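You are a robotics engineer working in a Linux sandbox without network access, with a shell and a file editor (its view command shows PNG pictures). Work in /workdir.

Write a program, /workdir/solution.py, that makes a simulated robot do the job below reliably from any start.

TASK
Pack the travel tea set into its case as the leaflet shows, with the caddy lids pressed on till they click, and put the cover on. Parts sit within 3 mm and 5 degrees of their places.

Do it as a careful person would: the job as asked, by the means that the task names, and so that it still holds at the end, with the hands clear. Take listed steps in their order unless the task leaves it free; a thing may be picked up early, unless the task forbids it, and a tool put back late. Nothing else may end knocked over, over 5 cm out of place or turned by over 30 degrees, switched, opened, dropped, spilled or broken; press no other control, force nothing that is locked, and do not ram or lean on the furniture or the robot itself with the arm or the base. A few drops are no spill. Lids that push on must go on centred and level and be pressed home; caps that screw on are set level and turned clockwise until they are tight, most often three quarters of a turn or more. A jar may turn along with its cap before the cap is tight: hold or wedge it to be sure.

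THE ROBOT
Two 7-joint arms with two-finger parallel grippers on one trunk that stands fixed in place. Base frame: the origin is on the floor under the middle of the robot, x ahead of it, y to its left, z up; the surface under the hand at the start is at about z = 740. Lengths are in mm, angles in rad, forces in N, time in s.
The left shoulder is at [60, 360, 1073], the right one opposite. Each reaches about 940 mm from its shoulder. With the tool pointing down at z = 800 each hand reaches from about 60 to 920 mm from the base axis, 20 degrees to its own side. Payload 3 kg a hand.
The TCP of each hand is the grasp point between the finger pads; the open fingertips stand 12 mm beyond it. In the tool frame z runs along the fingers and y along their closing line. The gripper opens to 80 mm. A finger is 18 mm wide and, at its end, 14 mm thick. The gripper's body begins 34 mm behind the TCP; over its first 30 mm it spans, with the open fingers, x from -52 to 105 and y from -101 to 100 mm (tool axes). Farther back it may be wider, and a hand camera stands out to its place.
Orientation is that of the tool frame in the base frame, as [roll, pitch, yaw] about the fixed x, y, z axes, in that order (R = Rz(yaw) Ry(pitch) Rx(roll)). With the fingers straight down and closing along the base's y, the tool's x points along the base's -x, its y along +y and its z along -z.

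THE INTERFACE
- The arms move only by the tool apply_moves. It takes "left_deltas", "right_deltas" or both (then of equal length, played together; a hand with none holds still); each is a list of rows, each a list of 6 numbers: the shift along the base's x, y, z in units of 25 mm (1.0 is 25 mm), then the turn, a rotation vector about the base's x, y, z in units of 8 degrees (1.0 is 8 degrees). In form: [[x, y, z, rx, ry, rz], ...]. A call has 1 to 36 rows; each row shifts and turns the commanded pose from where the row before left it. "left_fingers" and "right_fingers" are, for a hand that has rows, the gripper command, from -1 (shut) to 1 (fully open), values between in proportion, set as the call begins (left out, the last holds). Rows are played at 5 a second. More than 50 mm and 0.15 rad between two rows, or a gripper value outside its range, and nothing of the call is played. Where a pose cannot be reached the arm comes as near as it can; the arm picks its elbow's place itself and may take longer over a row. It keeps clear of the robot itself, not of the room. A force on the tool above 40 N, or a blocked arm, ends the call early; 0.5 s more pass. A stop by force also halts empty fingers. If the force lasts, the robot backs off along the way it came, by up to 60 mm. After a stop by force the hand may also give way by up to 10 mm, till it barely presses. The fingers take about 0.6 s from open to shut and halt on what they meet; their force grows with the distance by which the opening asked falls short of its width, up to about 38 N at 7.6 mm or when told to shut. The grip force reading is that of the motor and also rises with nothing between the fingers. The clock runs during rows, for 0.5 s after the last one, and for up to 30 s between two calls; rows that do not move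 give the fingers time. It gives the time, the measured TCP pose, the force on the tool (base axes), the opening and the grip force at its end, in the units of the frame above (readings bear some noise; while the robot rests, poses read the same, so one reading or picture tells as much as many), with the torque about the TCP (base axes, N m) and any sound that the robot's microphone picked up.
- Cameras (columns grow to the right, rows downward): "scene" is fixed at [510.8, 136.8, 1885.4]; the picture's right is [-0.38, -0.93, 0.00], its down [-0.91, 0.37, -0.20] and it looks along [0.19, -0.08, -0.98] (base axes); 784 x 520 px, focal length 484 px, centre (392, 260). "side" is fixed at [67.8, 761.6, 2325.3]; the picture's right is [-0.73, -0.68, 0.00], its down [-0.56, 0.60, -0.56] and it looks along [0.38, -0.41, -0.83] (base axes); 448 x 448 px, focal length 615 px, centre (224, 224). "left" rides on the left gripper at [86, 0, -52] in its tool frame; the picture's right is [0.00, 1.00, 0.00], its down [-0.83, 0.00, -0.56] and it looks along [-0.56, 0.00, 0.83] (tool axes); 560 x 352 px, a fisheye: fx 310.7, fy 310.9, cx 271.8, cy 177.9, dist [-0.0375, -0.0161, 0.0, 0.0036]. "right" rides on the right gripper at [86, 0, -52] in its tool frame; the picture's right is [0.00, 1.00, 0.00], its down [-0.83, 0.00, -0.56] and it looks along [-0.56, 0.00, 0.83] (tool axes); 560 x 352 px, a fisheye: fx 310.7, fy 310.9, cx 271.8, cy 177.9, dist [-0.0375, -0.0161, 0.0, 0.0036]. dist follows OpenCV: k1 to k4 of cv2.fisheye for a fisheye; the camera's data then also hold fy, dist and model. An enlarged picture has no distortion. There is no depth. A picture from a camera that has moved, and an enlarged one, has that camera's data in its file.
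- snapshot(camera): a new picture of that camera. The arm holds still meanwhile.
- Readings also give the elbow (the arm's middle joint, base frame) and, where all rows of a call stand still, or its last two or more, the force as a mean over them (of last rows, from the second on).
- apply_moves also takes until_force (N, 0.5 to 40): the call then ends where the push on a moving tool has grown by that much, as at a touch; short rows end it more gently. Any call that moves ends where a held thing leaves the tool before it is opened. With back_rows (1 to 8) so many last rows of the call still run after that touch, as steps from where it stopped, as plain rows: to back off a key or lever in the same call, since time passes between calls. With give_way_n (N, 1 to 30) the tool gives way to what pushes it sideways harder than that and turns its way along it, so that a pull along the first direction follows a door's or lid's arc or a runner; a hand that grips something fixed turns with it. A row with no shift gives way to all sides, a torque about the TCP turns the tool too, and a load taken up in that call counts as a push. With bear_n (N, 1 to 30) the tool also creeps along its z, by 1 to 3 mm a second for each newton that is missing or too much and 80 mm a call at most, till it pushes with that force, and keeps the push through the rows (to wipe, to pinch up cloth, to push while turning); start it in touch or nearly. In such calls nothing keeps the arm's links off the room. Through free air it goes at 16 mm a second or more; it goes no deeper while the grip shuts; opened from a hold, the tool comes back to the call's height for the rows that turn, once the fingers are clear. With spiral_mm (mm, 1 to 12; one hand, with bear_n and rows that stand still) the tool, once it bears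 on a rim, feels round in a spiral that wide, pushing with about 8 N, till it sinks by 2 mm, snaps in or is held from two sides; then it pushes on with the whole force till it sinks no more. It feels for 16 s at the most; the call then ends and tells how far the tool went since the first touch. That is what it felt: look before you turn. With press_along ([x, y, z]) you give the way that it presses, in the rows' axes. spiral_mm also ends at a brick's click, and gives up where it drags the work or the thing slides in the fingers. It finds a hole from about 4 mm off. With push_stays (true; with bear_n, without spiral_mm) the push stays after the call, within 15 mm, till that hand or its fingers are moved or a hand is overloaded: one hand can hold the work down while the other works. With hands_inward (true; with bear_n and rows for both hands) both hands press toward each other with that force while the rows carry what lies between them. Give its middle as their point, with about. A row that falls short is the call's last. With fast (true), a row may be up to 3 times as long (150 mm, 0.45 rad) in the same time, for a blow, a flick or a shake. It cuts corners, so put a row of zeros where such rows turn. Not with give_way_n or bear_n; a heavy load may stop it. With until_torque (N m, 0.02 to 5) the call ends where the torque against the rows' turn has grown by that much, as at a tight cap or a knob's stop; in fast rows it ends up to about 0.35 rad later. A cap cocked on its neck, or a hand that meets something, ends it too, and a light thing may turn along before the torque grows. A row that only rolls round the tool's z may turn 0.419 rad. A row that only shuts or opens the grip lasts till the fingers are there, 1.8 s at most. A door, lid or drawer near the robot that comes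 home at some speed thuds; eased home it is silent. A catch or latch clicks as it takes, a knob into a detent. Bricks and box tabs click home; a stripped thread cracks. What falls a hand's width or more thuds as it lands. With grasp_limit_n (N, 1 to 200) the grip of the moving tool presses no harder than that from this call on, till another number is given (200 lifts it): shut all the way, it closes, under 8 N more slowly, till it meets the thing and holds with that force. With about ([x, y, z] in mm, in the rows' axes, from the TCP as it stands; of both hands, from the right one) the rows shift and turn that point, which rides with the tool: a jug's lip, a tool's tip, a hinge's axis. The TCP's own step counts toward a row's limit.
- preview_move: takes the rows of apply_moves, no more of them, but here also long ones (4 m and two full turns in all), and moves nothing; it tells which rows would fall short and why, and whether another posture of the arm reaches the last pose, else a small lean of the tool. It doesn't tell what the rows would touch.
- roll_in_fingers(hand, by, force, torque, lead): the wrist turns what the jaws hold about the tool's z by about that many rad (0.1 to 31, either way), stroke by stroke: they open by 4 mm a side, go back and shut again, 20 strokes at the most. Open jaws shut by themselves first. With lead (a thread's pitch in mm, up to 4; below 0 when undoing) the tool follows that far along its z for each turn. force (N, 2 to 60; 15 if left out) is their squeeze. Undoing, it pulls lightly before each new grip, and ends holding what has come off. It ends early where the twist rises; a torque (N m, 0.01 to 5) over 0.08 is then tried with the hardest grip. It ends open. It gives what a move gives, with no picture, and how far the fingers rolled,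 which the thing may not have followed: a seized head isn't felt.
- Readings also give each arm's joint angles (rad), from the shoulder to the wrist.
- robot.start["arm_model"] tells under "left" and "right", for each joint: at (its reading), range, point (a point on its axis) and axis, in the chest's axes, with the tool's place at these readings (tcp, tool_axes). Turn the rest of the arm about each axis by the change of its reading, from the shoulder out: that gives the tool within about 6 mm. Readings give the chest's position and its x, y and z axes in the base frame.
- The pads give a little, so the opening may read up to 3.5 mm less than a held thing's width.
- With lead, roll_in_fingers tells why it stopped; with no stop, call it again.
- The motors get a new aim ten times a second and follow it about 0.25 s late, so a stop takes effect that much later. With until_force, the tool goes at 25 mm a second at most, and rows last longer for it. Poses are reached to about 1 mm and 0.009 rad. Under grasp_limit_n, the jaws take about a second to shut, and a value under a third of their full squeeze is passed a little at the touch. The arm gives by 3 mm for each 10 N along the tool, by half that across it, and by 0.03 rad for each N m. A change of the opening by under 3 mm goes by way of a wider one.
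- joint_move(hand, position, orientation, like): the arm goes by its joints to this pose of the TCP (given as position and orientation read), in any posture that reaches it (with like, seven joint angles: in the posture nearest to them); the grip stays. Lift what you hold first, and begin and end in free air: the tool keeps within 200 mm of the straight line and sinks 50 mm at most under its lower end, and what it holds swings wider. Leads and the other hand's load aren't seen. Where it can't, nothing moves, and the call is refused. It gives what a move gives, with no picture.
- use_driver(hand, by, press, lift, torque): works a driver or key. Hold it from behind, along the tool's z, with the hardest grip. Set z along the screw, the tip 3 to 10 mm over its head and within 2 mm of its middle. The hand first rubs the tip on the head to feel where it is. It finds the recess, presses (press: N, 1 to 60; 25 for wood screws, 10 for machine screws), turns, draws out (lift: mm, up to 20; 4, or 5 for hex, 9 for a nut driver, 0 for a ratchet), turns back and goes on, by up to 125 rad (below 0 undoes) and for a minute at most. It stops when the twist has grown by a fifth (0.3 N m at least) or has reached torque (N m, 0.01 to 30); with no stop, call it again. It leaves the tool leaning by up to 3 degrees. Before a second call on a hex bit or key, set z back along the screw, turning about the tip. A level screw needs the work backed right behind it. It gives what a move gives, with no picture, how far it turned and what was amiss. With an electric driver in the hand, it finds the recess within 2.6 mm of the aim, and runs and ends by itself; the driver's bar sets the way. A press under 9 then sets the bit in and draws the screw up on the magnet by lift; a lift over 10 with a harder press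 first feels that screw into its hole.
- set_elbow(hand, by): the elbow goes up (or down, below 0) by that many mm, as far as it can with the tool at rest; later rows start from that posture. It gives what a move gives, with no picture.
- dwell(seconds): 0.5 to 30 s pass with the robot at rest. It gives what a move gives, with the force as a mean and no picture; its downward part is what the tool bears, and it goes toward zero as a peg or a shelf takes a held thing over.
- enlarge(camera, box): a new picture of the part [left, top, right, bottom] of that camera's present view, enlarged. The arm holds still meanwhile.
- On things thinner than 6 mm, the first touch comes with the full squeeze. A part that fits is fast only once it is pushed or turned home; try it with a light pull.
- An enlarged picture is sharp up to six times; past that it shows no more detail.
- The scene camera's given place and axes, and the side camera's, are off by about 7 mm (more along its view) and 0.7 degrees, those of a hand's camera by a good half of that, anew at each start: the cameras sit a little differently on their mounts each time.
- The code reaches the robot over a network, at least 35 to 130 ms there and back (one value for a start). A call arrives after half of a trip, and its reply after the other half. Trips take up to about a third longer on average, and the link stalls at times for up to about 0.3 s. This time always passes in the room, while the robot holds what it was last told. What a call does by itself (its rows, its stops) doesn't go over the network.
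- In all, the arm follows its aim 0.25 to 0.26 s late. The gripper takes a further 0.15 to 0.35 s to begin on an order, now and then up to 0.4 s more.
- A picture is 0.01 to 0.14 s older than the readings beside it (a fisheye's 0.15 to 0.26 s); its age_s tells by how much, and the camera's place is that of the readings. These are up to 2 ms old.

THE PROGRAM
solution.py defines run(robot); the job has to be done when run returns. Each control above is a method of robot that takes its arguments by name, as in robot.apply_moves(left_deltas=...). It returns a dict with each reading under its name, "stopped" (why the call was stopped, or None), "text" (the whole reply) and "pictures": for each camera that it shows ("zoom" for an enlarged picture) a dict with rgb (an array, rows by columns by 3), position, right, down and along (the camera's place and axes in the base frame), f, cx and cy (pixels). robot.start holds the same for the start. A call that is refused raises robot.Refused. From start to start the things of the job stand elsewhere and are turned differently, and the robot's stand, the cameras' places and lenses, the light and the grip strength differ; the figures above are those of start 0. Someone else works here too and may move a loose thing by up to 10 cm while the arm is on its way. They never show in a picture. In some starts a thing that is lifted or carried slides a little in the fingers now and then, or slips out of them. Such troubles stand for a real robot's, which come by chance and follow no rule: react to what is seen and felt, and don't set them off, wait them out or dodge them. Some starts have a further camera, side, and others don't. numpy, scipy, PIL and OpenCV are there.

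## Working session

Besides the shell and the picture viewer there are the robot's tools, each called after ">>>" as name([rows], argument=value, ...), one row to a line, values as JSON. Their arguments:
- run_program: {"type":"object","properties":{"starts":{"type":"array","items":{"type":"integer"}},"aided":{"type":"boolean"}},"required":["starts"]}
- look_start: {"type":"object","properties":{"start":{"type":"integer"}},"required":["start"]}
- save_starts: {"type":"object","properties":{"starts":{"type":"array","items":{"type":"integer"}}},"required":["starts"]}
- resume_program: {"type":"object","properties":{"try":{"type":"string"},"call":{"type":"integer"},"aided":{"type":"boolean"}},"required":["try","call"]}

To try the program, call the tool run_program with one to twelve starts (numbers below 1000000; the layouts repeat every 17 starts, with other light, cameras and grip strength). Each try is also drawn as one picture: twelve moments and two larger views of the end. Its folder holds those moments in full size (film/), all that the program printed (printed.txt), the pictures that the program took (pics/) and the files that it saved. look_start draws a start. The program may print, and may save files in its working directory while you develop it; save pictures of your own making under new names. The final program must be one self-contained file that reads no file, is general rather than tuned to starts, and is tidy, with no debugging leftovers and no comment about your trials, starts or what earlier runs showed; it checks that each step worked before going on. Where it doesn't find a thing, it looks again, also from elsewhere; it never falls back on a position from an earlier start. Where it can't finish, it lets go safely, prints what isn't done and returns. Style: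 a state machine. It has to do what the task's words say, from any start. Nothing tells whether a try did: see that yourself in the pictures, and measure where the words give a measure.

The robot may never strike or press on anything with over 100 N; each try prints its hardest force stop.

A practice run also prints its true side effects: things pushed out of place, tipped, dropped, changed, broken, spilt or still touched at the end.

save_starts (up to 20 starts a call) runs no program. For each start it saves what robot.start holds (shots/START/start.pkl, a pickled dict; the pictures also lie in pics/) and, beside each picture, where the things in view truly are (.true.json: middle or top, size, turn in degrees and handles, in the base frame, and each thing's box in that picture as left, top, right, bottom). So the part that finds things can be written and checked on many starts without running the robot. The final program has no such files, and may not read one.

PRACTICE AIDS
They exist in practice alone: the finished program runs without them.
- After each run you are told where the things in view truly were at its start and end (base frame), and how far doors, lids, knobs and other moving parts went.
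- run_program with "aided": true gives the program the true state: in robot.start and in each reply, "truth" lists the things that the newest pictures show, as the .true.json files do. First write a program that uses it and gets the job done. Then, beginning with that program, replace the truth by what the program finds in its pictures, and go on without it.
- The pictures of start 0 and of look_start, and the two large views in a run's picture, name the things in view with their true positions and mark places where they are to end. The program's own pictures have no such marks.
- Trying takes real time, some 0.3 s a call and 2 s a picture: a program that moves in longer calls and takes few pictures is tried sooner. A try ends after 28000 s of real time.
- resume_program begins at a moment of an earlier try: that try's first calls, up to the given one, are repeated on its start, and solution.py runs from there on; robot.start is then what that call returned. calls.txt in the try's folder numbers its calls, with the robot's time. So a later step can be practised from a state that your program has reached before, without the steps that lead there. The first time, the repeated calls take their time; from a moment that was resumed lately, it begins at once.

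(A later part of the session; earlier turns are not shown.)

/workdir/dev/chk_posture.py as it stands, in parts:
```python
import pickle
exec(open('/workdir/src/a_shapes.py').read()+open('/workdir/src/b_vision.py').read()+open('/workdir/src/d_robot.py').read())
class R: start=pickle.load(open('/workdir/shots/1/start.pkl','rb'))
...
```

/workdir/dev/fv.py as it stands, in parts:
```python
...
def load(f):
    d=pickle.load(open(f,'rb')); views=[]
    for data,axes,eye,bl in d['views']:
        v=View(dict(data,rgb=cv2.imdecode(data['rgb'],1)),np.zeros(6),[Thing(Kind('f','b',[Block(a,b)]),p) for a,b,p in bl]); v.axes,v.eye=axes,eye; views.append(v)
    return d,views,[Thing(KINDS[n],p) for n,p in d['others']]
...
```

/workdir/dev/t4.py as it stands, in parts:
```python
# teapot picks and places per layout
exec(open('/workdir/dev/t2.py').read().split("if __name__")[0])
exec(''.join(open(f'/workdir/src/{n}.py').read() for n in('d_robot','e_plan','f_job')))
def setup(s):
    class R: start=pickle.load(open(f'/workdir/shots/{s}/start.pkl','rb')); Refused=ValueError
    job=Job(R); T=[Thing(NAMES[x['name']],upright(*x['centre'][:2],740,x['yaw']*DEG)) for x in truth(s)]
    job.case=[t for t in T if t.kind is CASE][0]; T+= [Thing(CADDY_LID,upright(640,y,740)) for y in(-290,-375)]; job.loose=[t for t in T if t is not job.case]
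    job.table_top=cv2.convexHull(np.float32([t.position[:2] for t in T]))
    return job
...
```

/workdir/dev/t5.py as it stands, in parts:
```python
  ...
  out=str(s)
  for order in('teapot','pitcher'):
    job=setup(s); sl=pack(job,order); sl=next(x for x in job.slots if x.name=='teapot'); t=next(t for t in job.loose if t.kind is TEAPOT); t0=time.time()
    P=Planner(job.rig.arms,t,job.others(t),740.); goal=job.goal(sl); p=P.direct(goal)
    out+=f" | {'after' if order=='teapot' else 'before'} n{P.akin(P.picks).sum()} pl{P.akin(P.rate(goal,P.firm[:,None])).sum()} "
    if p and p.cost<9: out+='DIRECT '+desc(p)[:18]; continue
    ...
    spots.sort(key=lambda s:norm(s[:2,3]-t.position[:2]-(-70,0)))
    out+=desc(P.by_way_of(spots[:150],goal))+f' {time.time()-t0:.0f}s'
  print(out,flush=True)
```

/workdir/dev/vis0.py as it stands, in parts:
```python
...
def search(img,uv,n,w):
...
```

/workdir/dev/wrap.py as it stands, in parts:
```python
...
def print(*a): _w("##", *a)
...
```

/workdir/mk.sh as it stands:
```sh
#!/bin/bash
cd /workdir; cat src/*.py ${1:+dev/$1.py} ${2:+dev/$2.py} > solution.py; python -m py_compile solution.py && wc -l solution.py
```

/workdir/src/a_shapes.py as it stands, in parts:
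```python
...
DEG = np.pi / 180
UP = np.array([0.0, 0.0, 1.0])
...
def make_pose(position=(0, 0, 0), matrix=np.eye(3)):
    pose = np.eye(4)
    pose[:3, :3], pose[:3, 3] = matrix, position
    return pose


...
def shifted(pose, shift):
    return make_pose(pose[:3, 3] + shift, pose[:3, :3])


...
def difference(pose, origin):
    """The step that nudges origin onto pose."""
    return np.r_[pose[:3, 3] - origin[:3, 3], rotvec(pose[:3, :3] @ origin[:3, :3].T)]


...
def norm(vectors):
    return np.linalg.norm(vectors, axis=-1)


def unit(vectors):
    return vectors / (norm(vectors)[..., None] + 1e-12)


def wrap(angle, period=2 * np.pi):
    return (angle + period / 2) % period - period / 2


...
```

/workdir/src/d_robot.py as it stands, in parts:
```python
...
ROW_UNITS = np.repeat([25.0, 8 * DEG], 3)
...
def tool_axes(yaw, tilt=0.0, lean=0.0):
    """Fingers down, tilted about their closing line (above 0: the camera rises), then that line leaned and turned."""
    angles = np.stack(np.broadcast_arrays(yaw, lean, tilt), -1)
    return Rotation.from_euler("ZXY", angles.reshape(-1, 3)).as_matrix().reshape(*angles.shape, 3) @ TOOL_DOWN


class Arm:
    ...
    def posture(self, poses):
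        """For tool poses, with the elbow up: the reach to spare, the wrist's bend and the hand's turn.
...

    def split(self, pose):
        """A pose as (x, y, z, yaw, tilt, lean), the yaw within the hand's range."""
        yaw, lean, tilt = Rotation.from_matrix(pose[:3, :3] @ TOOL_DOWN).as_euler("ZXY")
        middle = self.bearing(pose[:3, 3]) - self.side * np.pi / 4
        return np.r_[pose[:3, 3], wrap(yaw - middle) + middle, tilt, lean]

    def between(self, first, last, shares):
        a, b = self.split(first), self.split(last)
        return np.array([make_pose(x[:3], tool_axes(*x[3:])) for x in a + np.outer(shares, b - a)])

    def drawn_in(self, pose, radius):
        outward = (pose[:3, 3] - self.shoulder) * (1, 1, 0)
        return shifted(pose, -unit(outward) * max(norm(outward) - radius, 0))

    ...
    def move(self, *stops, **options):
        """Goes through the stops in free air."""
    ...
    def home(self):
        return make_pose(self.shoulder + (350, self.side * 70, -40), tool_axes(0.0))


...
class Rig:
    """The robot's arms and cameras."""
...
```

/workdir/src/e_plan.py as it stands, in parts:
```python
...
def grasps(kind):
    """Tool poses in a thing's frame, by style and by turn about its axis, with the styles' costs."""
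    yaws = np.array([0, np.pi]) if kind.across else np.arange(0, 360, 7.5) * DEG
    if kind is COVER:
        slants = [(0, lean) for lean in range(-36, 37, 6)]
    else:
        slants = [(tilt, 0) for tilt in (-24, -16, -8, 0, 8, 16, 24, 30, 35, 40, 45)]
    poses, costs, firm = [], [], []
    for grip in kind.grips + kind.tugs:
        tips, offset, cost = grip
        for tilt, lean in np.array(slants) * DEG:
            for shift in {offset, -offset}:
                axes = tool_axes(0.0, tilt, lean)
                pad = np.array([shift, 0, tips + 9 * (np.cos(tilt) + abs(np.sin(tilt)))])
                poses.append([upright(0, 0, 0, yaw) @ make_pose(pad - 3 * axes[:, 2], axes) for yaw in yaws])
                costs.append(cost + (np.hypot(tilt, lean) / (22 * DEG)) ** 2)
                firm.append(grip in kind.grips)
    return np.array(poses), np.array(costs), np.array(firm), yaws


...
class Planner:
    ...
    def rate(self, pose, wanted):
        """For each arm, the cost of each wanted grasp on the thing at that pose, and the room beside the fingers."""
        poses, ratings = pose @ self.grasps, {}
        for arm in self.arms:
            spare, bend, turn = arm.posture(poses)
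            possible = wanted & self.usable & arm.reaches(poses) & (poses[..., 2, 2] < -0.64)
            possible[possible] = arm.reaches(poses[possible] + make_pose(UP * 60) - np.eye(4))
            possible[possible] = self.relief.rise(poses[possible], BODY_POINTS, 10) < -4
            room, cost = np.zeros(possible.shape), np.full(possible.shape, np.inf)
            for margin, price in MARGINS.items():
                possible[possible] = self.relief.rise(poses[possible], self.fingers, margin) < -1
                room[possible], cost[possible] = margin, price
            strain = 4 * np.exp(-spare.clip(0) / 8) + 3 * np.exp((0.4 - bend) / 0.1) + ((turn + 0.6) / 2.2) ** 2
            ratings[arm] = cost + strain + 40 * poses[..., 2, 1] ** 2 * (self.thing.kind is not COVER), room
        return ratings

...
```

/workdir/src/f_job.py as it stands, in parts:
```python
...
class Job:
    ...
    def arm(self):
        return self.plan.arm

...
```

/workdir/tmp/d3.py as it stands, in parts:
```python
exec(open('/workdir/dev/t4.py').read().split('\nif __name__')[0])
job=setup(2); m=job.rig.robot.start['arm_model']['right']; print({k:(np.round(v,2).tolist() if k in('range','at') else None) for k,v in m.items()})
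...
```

```bash
cd /workdir; cat > dev/drv3.py <<'E'
def run(robot):
    rig = Rig(robot); arm = rig.arms[1]; arm.move(arm.home()); res = []
    rng = np.random.default_rng(1)
    while len(res) < 260:
        flipped = rng.random() < 0.7
        d = rng.uniform(830, 895); b = rng.uniform(-8, 26) * DEG; z = rng.uniform(762, 800)
        off = rng.uniform(-55, 55) * DEG; tilt = rng.uniform(14, 48) * DEG
        pose = make_pose((60 + d * np.cos(b), -360 + d * np.sin(b), z), tool_axes(b + off + (np.pi if flipped else 0), tilt if flipped else -min(tilt, 30 * DEG)))
        sp, bend, turn = arm.posture(pose)
        if rng.random() < 0.7 and (sp > 3 and bend > 0.45 and -185 * DEG < turn < 90 * DEG): continue
        if -25 < sp < -6 and rng.random() < 0.8: continue
        near = arm.drawn_in(shifted(pose, UP * 70), 740)
        poses = [arm.pose] + list(arm.between(arm.pose, near, np.linspace(0, 1, 15)[1:])) + list(arm.between(near, shifted(pose, UP * 70), np.linspace(0, 1, 9)[1:])) + [shifted(pose, UP * 35), pose]
        rows = [difference(q, p) / ROW_UNITS for p, q in zip(poses, poses[1:])]
        try: r = robot.preview_move(right_deltas=np.round(rows, 5).tolist())
        except robot.Refused as e: r = dict(text="REFUSED " + str(e))
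        res.append((pose, {k: v for k, v in r.items() if k != "pictures"}))
    _pickle.dump(res, open("prev.pkl", "wb"))
E
./mk.sh wrap drv3
```

```text
1568 solution.py
```

>>> run_program(starts=[2])

```text
start 2: the program ran to its end; ended at 14 s after 261 calls; force stops 0; side effects: none; picture: runs/012_start2/film.png
truly, at the start (base frame, mm): tea case middle [770.0, -52.0, 758.0], turned -88.0 degrees; small teapot middle [939.0, -234.0, 765.0], turned -77.0 degrees; tall infuser middle [904.0, -394.0, 761.0], turned -112.0 degrees; small teapot lid middle [827.0, -248.0, 753.0], turned -79.0 degrees; tea pitcher middle [806.0, -341.0, 769.0], turned -95.0 degrees; shallow strainer middle [823.0, -443.0, 753.0], turned -78.0 degrees; tasting cup middle [640.0, 170.0, 756.0], turned -96.0 degrees; tasting cup middle [677.0, 242.0, 756.0], turned -93.0 degrees; tasting cup middle [675.0, 338.0, 756.0], turned -105.0 degrees; tasting cup middle [761.0, 174.0, 756.0], turned -80.0 degrees; tasting cup middle [765.0, 255.0, 756.0], turned -89.0 degrees; tasting cup middle [753.0, 327.0, 756.0], turned -93.0 degrees; red tea caddy middle [717.0, -264.0, 769.0], turned -105.0 degrees; blue tea caddy middle [717.0, -356.0, 769.0], turned -93.0 degrees; tea scoop middle [705.0, -460.0, 749.0], turned 23.0 degrees; case cover middle [912.0, 264.0, 799.0], turned -89.0 degrees
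truly, at the end (base frame, mm): tea case middle [770.0, -52.0, 758.0], turned -88.0 degrees; small teapot middle [939.0, -234.0, 765.0], turned -77.0 degrees; tall infuser middle [904.0, -394.0, 761.0], turned -112.0 degrees; small teapot lid middle [827.0, -248.0, 753.0], turned -79.0 degrees; tea pitcher middle [806.0, -341.0, 769.0], turned -95.0 degrees; shallow strainer middle [823.0, -443.0, 753.0], turned -78.0 degrees; tasting cup middle [640.0, 170.0, 756.0], turned -96.0 degrees; tasting cup middle [677.0, 242.0, 756.0], turned -93.0 degrees; tasting cup middle [675.0, 338.0, 756.0], turned -105.0 degrees; tasting cup middle [761.0, 174.0, 756.0], turned -80.0 degrees; tasting cup middle [765.0, 255.0, 756.0], turned -89.0 degrees; tasting cup middle [753.0, 327.0, 756.0], turned -93.0 degrees; red tea caddy middle [717.0, -264.0, 769.0], turned -105.0 degrees; blue tea caddy middle [717.0, -356.0, 769.0], turned -93.0 degrees; tea scoop middle [705.0, -460.0, 749.0], turned 23.0 degrees; case cover middle [912.0, 264.0, 799.0], turned -89.0 degrees
```

```bash
cd /workdir; cat > tmp/d4.py <<'E'
exec(open('/workdir/dev/t4.py').read().split('\nif __name__')[0])
import re,collections
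res=pickle.load(open('/workdir/runs/012_start2/prev.pkl','rb'))
c=collections.Counter(re.sub(r'-?[\d.]+','#',r['text'])[:330] for p,r in res)
for k,n in c.most_common(4): print(n,repr(k))
print(list(res[0][1]))
E
python tmp/d4.py
```

```text
165 'every row is in reach'
42 'right hand would fall short: row #, #, # (row #: the arm is stretched; short by # mm and # rad; no clear posture reaches the last pose from here)'
13 'right hand would fall short: row #, #, #, # (row #: the arm is stretched; short by # mm and # rad; no clear posture reaches the last pose from here)'
11 'right hand would fall short: row #, # (row #: the arm is stretched; short by # mm and # rad; no clear posture reaches the last pose from here)'
['stopped', 'text', 'every row is in reach']
```

```bash
cd /workdir; cat > tmp/d4.py <<'E'
exec(open('/workdir/dev/t4.py').read().split('\nif __name__')[0])
import re,collections
res=pickle.load(open('/workdir/runs/012_start2/prev.pkl','rb')); arm=setup(2).rig.arms[1]
def posture(self, poses):
        along_tool = poses[..., :3, 2]
        flange = poses[..., :3, 3] - self.HAND_LENGTH * along_tool
        forearm = unit((flange - self.shoulder) * (1, 1, 0))
        side = np.cross(UP, forearm)
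        ahead = np.cross(along_tool, side)
        outward = unit(ahead)
        line = flange - self.WRIST_OFFSET * outward - self.shoulder
        span = norm(line)
        cosine = (span ** 2 + self.FOREARM ** 2 - self.UPPER_ARM ** 2) / (2 * span * self.FOREARM)
        slope = np.arcsin(line[..., 2] / span) - np.arccos(np.clip(cosine, -1, 1)) - self.FOREARM_BEND
        forearm = unit(line * (1, 1, 0)) * np.cos(slope)[..., None] + UP * np.sin(slope)[..., None]
        return 719.4-span, forearm@outward, along_tool@side, np.arctan2(-self.side * (outward * poses[..., :3, 1]).sum(-1), -(outward * poses[..., :3, 0]).sum(-1))
rows=[]
for p,r in res:
    sp,b,t=arm.posture(p); ok='every row' in r['text']; m=re.search(r'row \d+: (.*?); short by ([\d.]+) mm and ([\d.]+)',r['text']); s2,b2,l2,t2=posture(arm,p)
    rows.append((ok,sp,b,t/DEG,s2,b2,l2,(wrap(t2+np.pi/4)-np.pi/4)/DEG,m.group(1)[:22] if m else '',float(m.group(2)) if m else 0,float(m.group(3)) if m else 0))
print(collections.Counter(r[8] for r in rows))
f=lambda r:"%d sp%.0f b%.2f t%.0f | sp%.0f b%.2f lat%.2f t%.0f %s %.0f %.2f"%r
print('FAIL with spare'); [print(f(r)) for r in sorted(rows,key=lambda r:-r[1]) if not r[0] and r[1]>-4]
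print('OK without'); [print(f(r)) for r in sorted(rows,key=lambda r:r[1])[:200] if r[0] and r[1]<-3]
print('OK low bend',sum(r[0] and r[2]<.4 for r in rows),'OK turn out',[round(r[3]) for r in rows if r[0] and not -192<r[3]<95])
E
python tmp/d4.py | cut -c1-330
```

```text
Counter({'': 165, 'the arm is stretched': 70, 'joint 2, 7 at its end ': 17, 'joint 7 at its end (1 ': 8})
FAIL with spare
0 sp17 b0.51 t93 | sp18 b0.24 lat0.46 t-213 joint 2, 7 at its end  12 0.00
0 sp16 b0.60 t101 | sp16 b0.40 lat0.45 t-219 joint 2, 7 at its end  25 0.00
0 sp14 b0.65 t103 | sp14 b0.47 lat0.44 t-222 joint 2, 7 at its end  9 0.02
0 sp10 b0.65 t112 | sp9 b0.52 lat0.39 t-219 joint 2, 7 at its end  35 0.00
0 sp10 b0.57 t95 | sp7 b0.32 lat0.49 t-214 joint 2, 7 at its end  37 0.00
0 sp9 b0.48 t94 | sp10 b0.23 lat0.44 t-210 joint 2, 7 at its end  13 0.00
0 sp9 b0.77 t120 | sp9 b0.66 lat0.30 t-224 joint 2, 7 at its end  34 0.00
0 sp2 b0.57 t98 | sp-1 b0.39 lat0.48 t-210 joint 2, 7 at its end  36 0.00
0 sp1 b0.66 t108 | sp-2 b0.53 lat0.45 t-217 joint 2, 7 at its end  10 0.00
0 sp0 b0.51 t105 | sp-2 b0.36 lat0.41 t-206 joint 2, 7 at its end  18 0.00
0 sp-3 b0.94 t127 | sp-3 b0.80 lat0.26 t-224 joint 2, 7 at its end  6 0.00
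0 sp-4 b0.87 t123 | sp-5 b0.73 lat0.32 t-222 joint 2, 7 at its end  9 0.00
OK without
1 sp-28 b0.43 t-27 | sp54 b-0.13 lat-0.08 t-175  0 0.00
1 sp-25 b0.39 t52 | sp36 b-0.07 lat0.13 t-187  0 0.00
1 sp-20 b0.43 t17 | sp66 b-0.18 lat0.07 t-184  0 0.00
1 sp-6 b0.94 t-68 | sp-7 b0.76 lat0.41 t-51  0 0.00
1 sp-5 b0.76 t-161 | sp-6 b0.68 lat-0.10 t-166  0 0.00
1 sp-5 b0.50 t-208 | sp-6 b0.46 lat0.17 t-193  0 0.00
1 sp-5 b0.97 t-41 | sp-5 b0.82 lat0.17 t-35  0 0.00
1 sp-4 b0.80 t46 | sp-5 b0.69 lat-0.27 t32  0 0.00
1 sp-4 b0.92 t-103 | sp-7 b0.72 lat-0.49 t-125  0 0.00
1 sp-4 b1.04 t119 | sp-4 b0.85 lat0.27 t127  0 0.00
1 sp-4 b0.73 t46 | sp-5 b0.64 lat-0.28 t30  0 0.00
1 sp-4 b0.81 t-115 | sp-6 b0.66 lat-0.41 t-137  0 0.00
1 sp-4 b0.58 t-134 | sp-6 b0.49 lat-0.29 t-157  0 0.00
1 sp-4 b0.62 t-186 | sp-4 b0.58 lat0.04 t-184  0 0.00
1 sp-3 b0.45 t54 | sp58 b-0.08 lat0.18 t-191  0 0.00
OK low bend 51 OK turn out [119, -207, 130, -219, 101, 127, 97, -220, 131, -194, 130, 129, -198, -208, 98, 124, -224, -215, 102, -193, -220, 96, -205, -224, -194, -212, -214, -218, 131, -200, -216, 135, 120, 96, 116, -207, -210, -221, -207, 102, 97, 108, 97, 124, 127, -195, 97, 127, 122, -218, 99, 112]
```

```bash
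cd /workdir; cat >> tmp/d4.py <<'E'
print('NEW: fails', [f(r) for r in rows if not r[0] and r[4]>-1 and -204<r[7]<110]); print('ok',sum(r[0] and r[4]>3 and -200<r[7]<110 for r in rows), 'minbend',sorted(round(r[5],2) for r in rows if r[0])[:12])
print('ok near t limit',[(round(r[7]),round(r[6],2),round(r[5],2)) for r in rows if r[0] and r[7]<-195])
E
python tmp/d4.py | tail -3 | cut -c1-900
```

```text
NEW: fails []
ok 93 minbend [np.float64(-0.18), np.float64(-0.13), np.float64(-0.11), np.float64(-0.08), np.float64(-0.07), np.float64(-0.04), np.float64(-0.04), np.float64(0.02), np.float64(0.03), np.float64(0.04), np.float64(0.04), np.float64(0.04)]
ok near t limit [(-215, np.float64(0.26), np.float64(0.65)), (-198, np.float64(0.17), np.float64(0.34)), (-208, np.float64(0.38), np.float64(0.21)), (-209, np.float64(0.29), np.float64(0.48)), (-199, np.float64(0.21), np.float64(0.4)), (-215, np.float64(0.24), np.float64(0.58)), (-203, np.float64(0.34), np.float64(0.04)), (-218, np.float64(0.24), np.float64(0.68)), (-209, np.float64(0.41), np.float64(0.21)), (-204, np.float64(0.23), np.float64(0.45)), (-199, np.float64(0.22), np.float64(0.44)), (-203, np.float64(0.38), np.float64(0.04)), (-198, np.float64(0.11), np.float64(0.61)), (-217, np.float64(0.18), np.float64(0.8)), (-204, np.float64(0.15), np.float64(0.67)), (-200, np.float64(0.19), np.float64(0.43)), (-202, np.float64(0.23), np.float64(0.33)), (-203, np.float64(0.34), np.float64(0.12)), (-202, np.float64(0.12), np.float64(0.73)), (-201, np.float64(0.24), np.float64(0.52)), (-204
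```

```bash
cd /workdir; python - <<'E'
p='src/d_robot.py'; s=open(p).read()
a=s.index("    def posture("); b=s.index("    def split(")
s=s[:a]+'''    def posture(self, poses):
        """For tool poses, with the elbow up: the reach to spare, the sine of the wrist's bend and the hand's turn.

        The turn is that of the last joint: 0 with the camera toward the shoulder.
        """
        flange = poses[..., :3, 3] - self.HAND_LENGTH * poses[..., :3, 2]
        outward = unit(np.cross(poses[..., :3, 2], np.cross(UP, flange - self.shoulder)))
        line = flange - self.WRIST_OFFSET * outward - self.shoulder
        span = norm(line)
        cosine = (span ** 2 + self.FOREARM ** 2 - self.UPPER_ARM ** 2) / (2 * span * self.FOREARM)
        slope = np.arcsin(line[..., 2] / span) - np.arccos(np.clip(cosine, -1, 1)) - self.FOREARM_BEND
        forearm = unit(line * (1, 1, 0)) * np.cos(slope)[..., None] + UP * np.sin(slope)[..., None]
        turn = np.arctan2(-self.side * (outward * poses[..., :3, 1]).sum(-1), -(outward * poses[..., :3, 0]).sum(-1))
        spare = self.UPPER_ARM + self.FOREARM - span
        return spare, (forearm * outward).sum(-1), wrap(turn + np.pi / 4) - np.pi / 4

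    def reaches(self, poses, spare=2.0):
        left, bend, turn = self.posture(poses)
        return (left > spare) & (left < 400) & (bend > -0.15) & (turn > -202 * DEG) & (turn < 105 * DEG)

'''+s[b:]
open(p,'w').write(s)
p='src/e_plan.py'; s=open(p).read()
s=s.replace("(-24, -16, -8, 0, 8, 16, 24, 30, 35, 40, 45)","(-26, -20, -14, -8, 0, 8, 14, 20, 26, 32, 38, 44)")
s=s.replace("3 * np.exp((0.4 - bend) / 0.1)","np.exp((0.1 - bend) / 0.2)")
open(p,'w').write(s)
E
sed -i "s/for order in('teapot','pitcher')/for order in('teapot','pitcher','blue caddy')/; s/{'after' if order=='teapot' else 'before'}/{order[:4]}/; s/spots\[:150\],goal/spots[:100],goal,4/" dev/t5.py
python dev/t5.py 0 1 2 3 4 5 6 7 8 > tmp/o1 & python dev/t5.py 9 10 11 12 13 14 15 16 > tmp/o2; wait; cat tmp/o1 tmp/o2
```

```text
0 | teap n78 pl19 r c12.6 TUG y-150 t32 z25 by[-60. -30.] -40 7s | pitc n42 pl49 NONE 8s | blue n42 pl49 NONE 7s
1 | teap n25 pl173 DIRECT r c6.6 lift y-120  | pitc n25 pl202 DIRECT r c6.6 lift y-120  | blue n54 pl202 DIRECT r c6.6 lift y-120 
2 | teap n0 pl54 NONE 5s | pitc n0 pl84 NONE 8s | blue n13 pl84 NONE 8s
3 | teap n6 pl92 r c13.5 lift y-135 t44 z37 by[-80. -30.] -40 10s | pitc n3 pl123 NONE 5s | blue n3 pl123 NONE 11s
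4 | teap n85 pl22 r c7.6 TUG y90 t-20 z24 by[-60.   0.] 0 5s | pitc n54 pl46 r c11.0 lift y60 t-26 z37 by[-40. -30.] 0 6s | blue n55 pl46 r c8.7 lift y-128 t32 z37 by[-60.   0.] -40 8s
5 | teap n1 pl55 r c17.0 TUG y-82 t32 z25 by[-60. -60.] -40 8s | pitc n1 pl74 NONE 7s | blue n14 pl74 NONE 7s
6 | teap n15 pl139 NONE 5s | pitc n13 pl170 NONE 7s | blue n32 pl170 DIRECT r c5.9 lift y-60 t
7 | teap n84 pl79 r c7.3 TUG y90 t-20 z24 by[-40. -30.] -40 3s | pitc n33 pl110 NONE 3s | blue n28 pl110 NONE 6s
8 | teap n64 pl301 DIRECT r c6.9 lift y-120  | pitc n16 pl336 DIRECT r c6.9 lift y-120  | blue n16 pl336 DIRECT r c6.9 lift y-120 
9 | teap n73 pl102 r c4.9 lift y120 t-26 z37 by[-60. -30.] 0 7s | pitc n36 pl132 DIRECT r c6.8 lift y-60 t | blue n32 pl132 DIRECT r c6.8 lift y-60 t
10 | teap n138 pl41 r c6.4 lift y60 t-26 z37 by[-40.   0.] -20 5s | pitc n60 pl71 r c12.8 lift y53 t-26 z42 by[-40.   0.] 0 7s | blue n60 pl71 r c12.8 lift y53 t-26 z42 by[-40.   0.] 0 7s
11 | teap n11 pl79 r c12.9 TUG y-90 t32 z25 by[-40. -30.] -20 6s | pitc n9 pl109 NONE 5s | blue n9 pl109 NONE 8s
12 | teap n38 pl80 r c8.9 lift y-128 t38 z37 by[-60.   0.] -40 7s | pitc n20 pl112 r c14.3 lift y-128 t38 z37 by[-40.  30.] -40 10s | blue n20 pl112 r c14.3 lift y-128 t38 z37 by[-40.  30.] -40 4s
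13 | teap n70 pl294 DIRECT r c5.2 lift y-120  | pitc n64 pl326 DIRECT r c5.2 lift y-120  | blue n60 pl326 DIRECT r c5.2 lift y-120 
14 | teap n24 pl229 r c9.4 TUG y-90 t26 z25 by[-60. -30.] -40 5s | pitc n19 pl262 NONE 8s | blue n18 pl262 NONE 8s
15 | teap n51 pl24 r c10.1 TUG y90 t-26 z30 by[-40.   0.] -40 6s | pitc n18 pl55 NONE 7s | blue n18 pl55 r c12.8 lift y-120 t32 z40 by[-40.  30.] -40 7s
16 | teap n69 pl37 r c10.7 lift y-128 t32 z37 by[-60.   0.] -20 7s | pitc n40 pl68 NONE 5s | blue n40 pl68 r c12.1 lift y-120 t32 z40 by[-40.  30.] -40 4s
```

```bash
cd /workdir; ls runs/011_start0/pics | sed 's/^[0-9]*_//' | sort | uniq -c; grep -n -E 'APPROACH|SURVEY' -A1 runs/011_start0/log.txt | grep -E ' c[0-9]+ t' | awk '{print $2,$3}' | paste -sd' ' | cut -c1-400; grep -E 'pitcher \[' runs/011_start0/log.txt | grep -o 'pitcher \[[^]]*\]' | head -3;  grep -o 'blue caddy \[[^]]*\]' runs/011_start2/log.txt | head -9 | uniq
```

```text
      1 left.json
      1 left.png
      1 right.json
      1 right.png
      2 scene.json
      2 scene.png
      1 side.json
      1 side.png
     97 zoom.json
     97 zoom.png
c34 t84.3 c47 t108.8 c65 t137.2 c82 t163.5 c99 t190.7 c117 t217.8 c129 t242.0 c149 t273.0 c167 t301.9 c185 t333.1 c204 t364.3 c226 t403.0 c229 t408.2 c237 t424.4 c252 t480.6 c261 t514.1 c270 t547.8 c279 t581.4 c288 t614.9
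pitcher [ 818.3 -369.4  739.7]
pitcher [ 829.7 -419.6  739.7]
pitcher [-0.7  1.2  0. ]
blue caddy [ 718.4 -355.5  738.6]
blue caddy [ 720.8 -407.1  738.6]
blue caddy [ 0.5  1.4 -0.7]
blue caddy [-0.3  2.5 -0.6]
```

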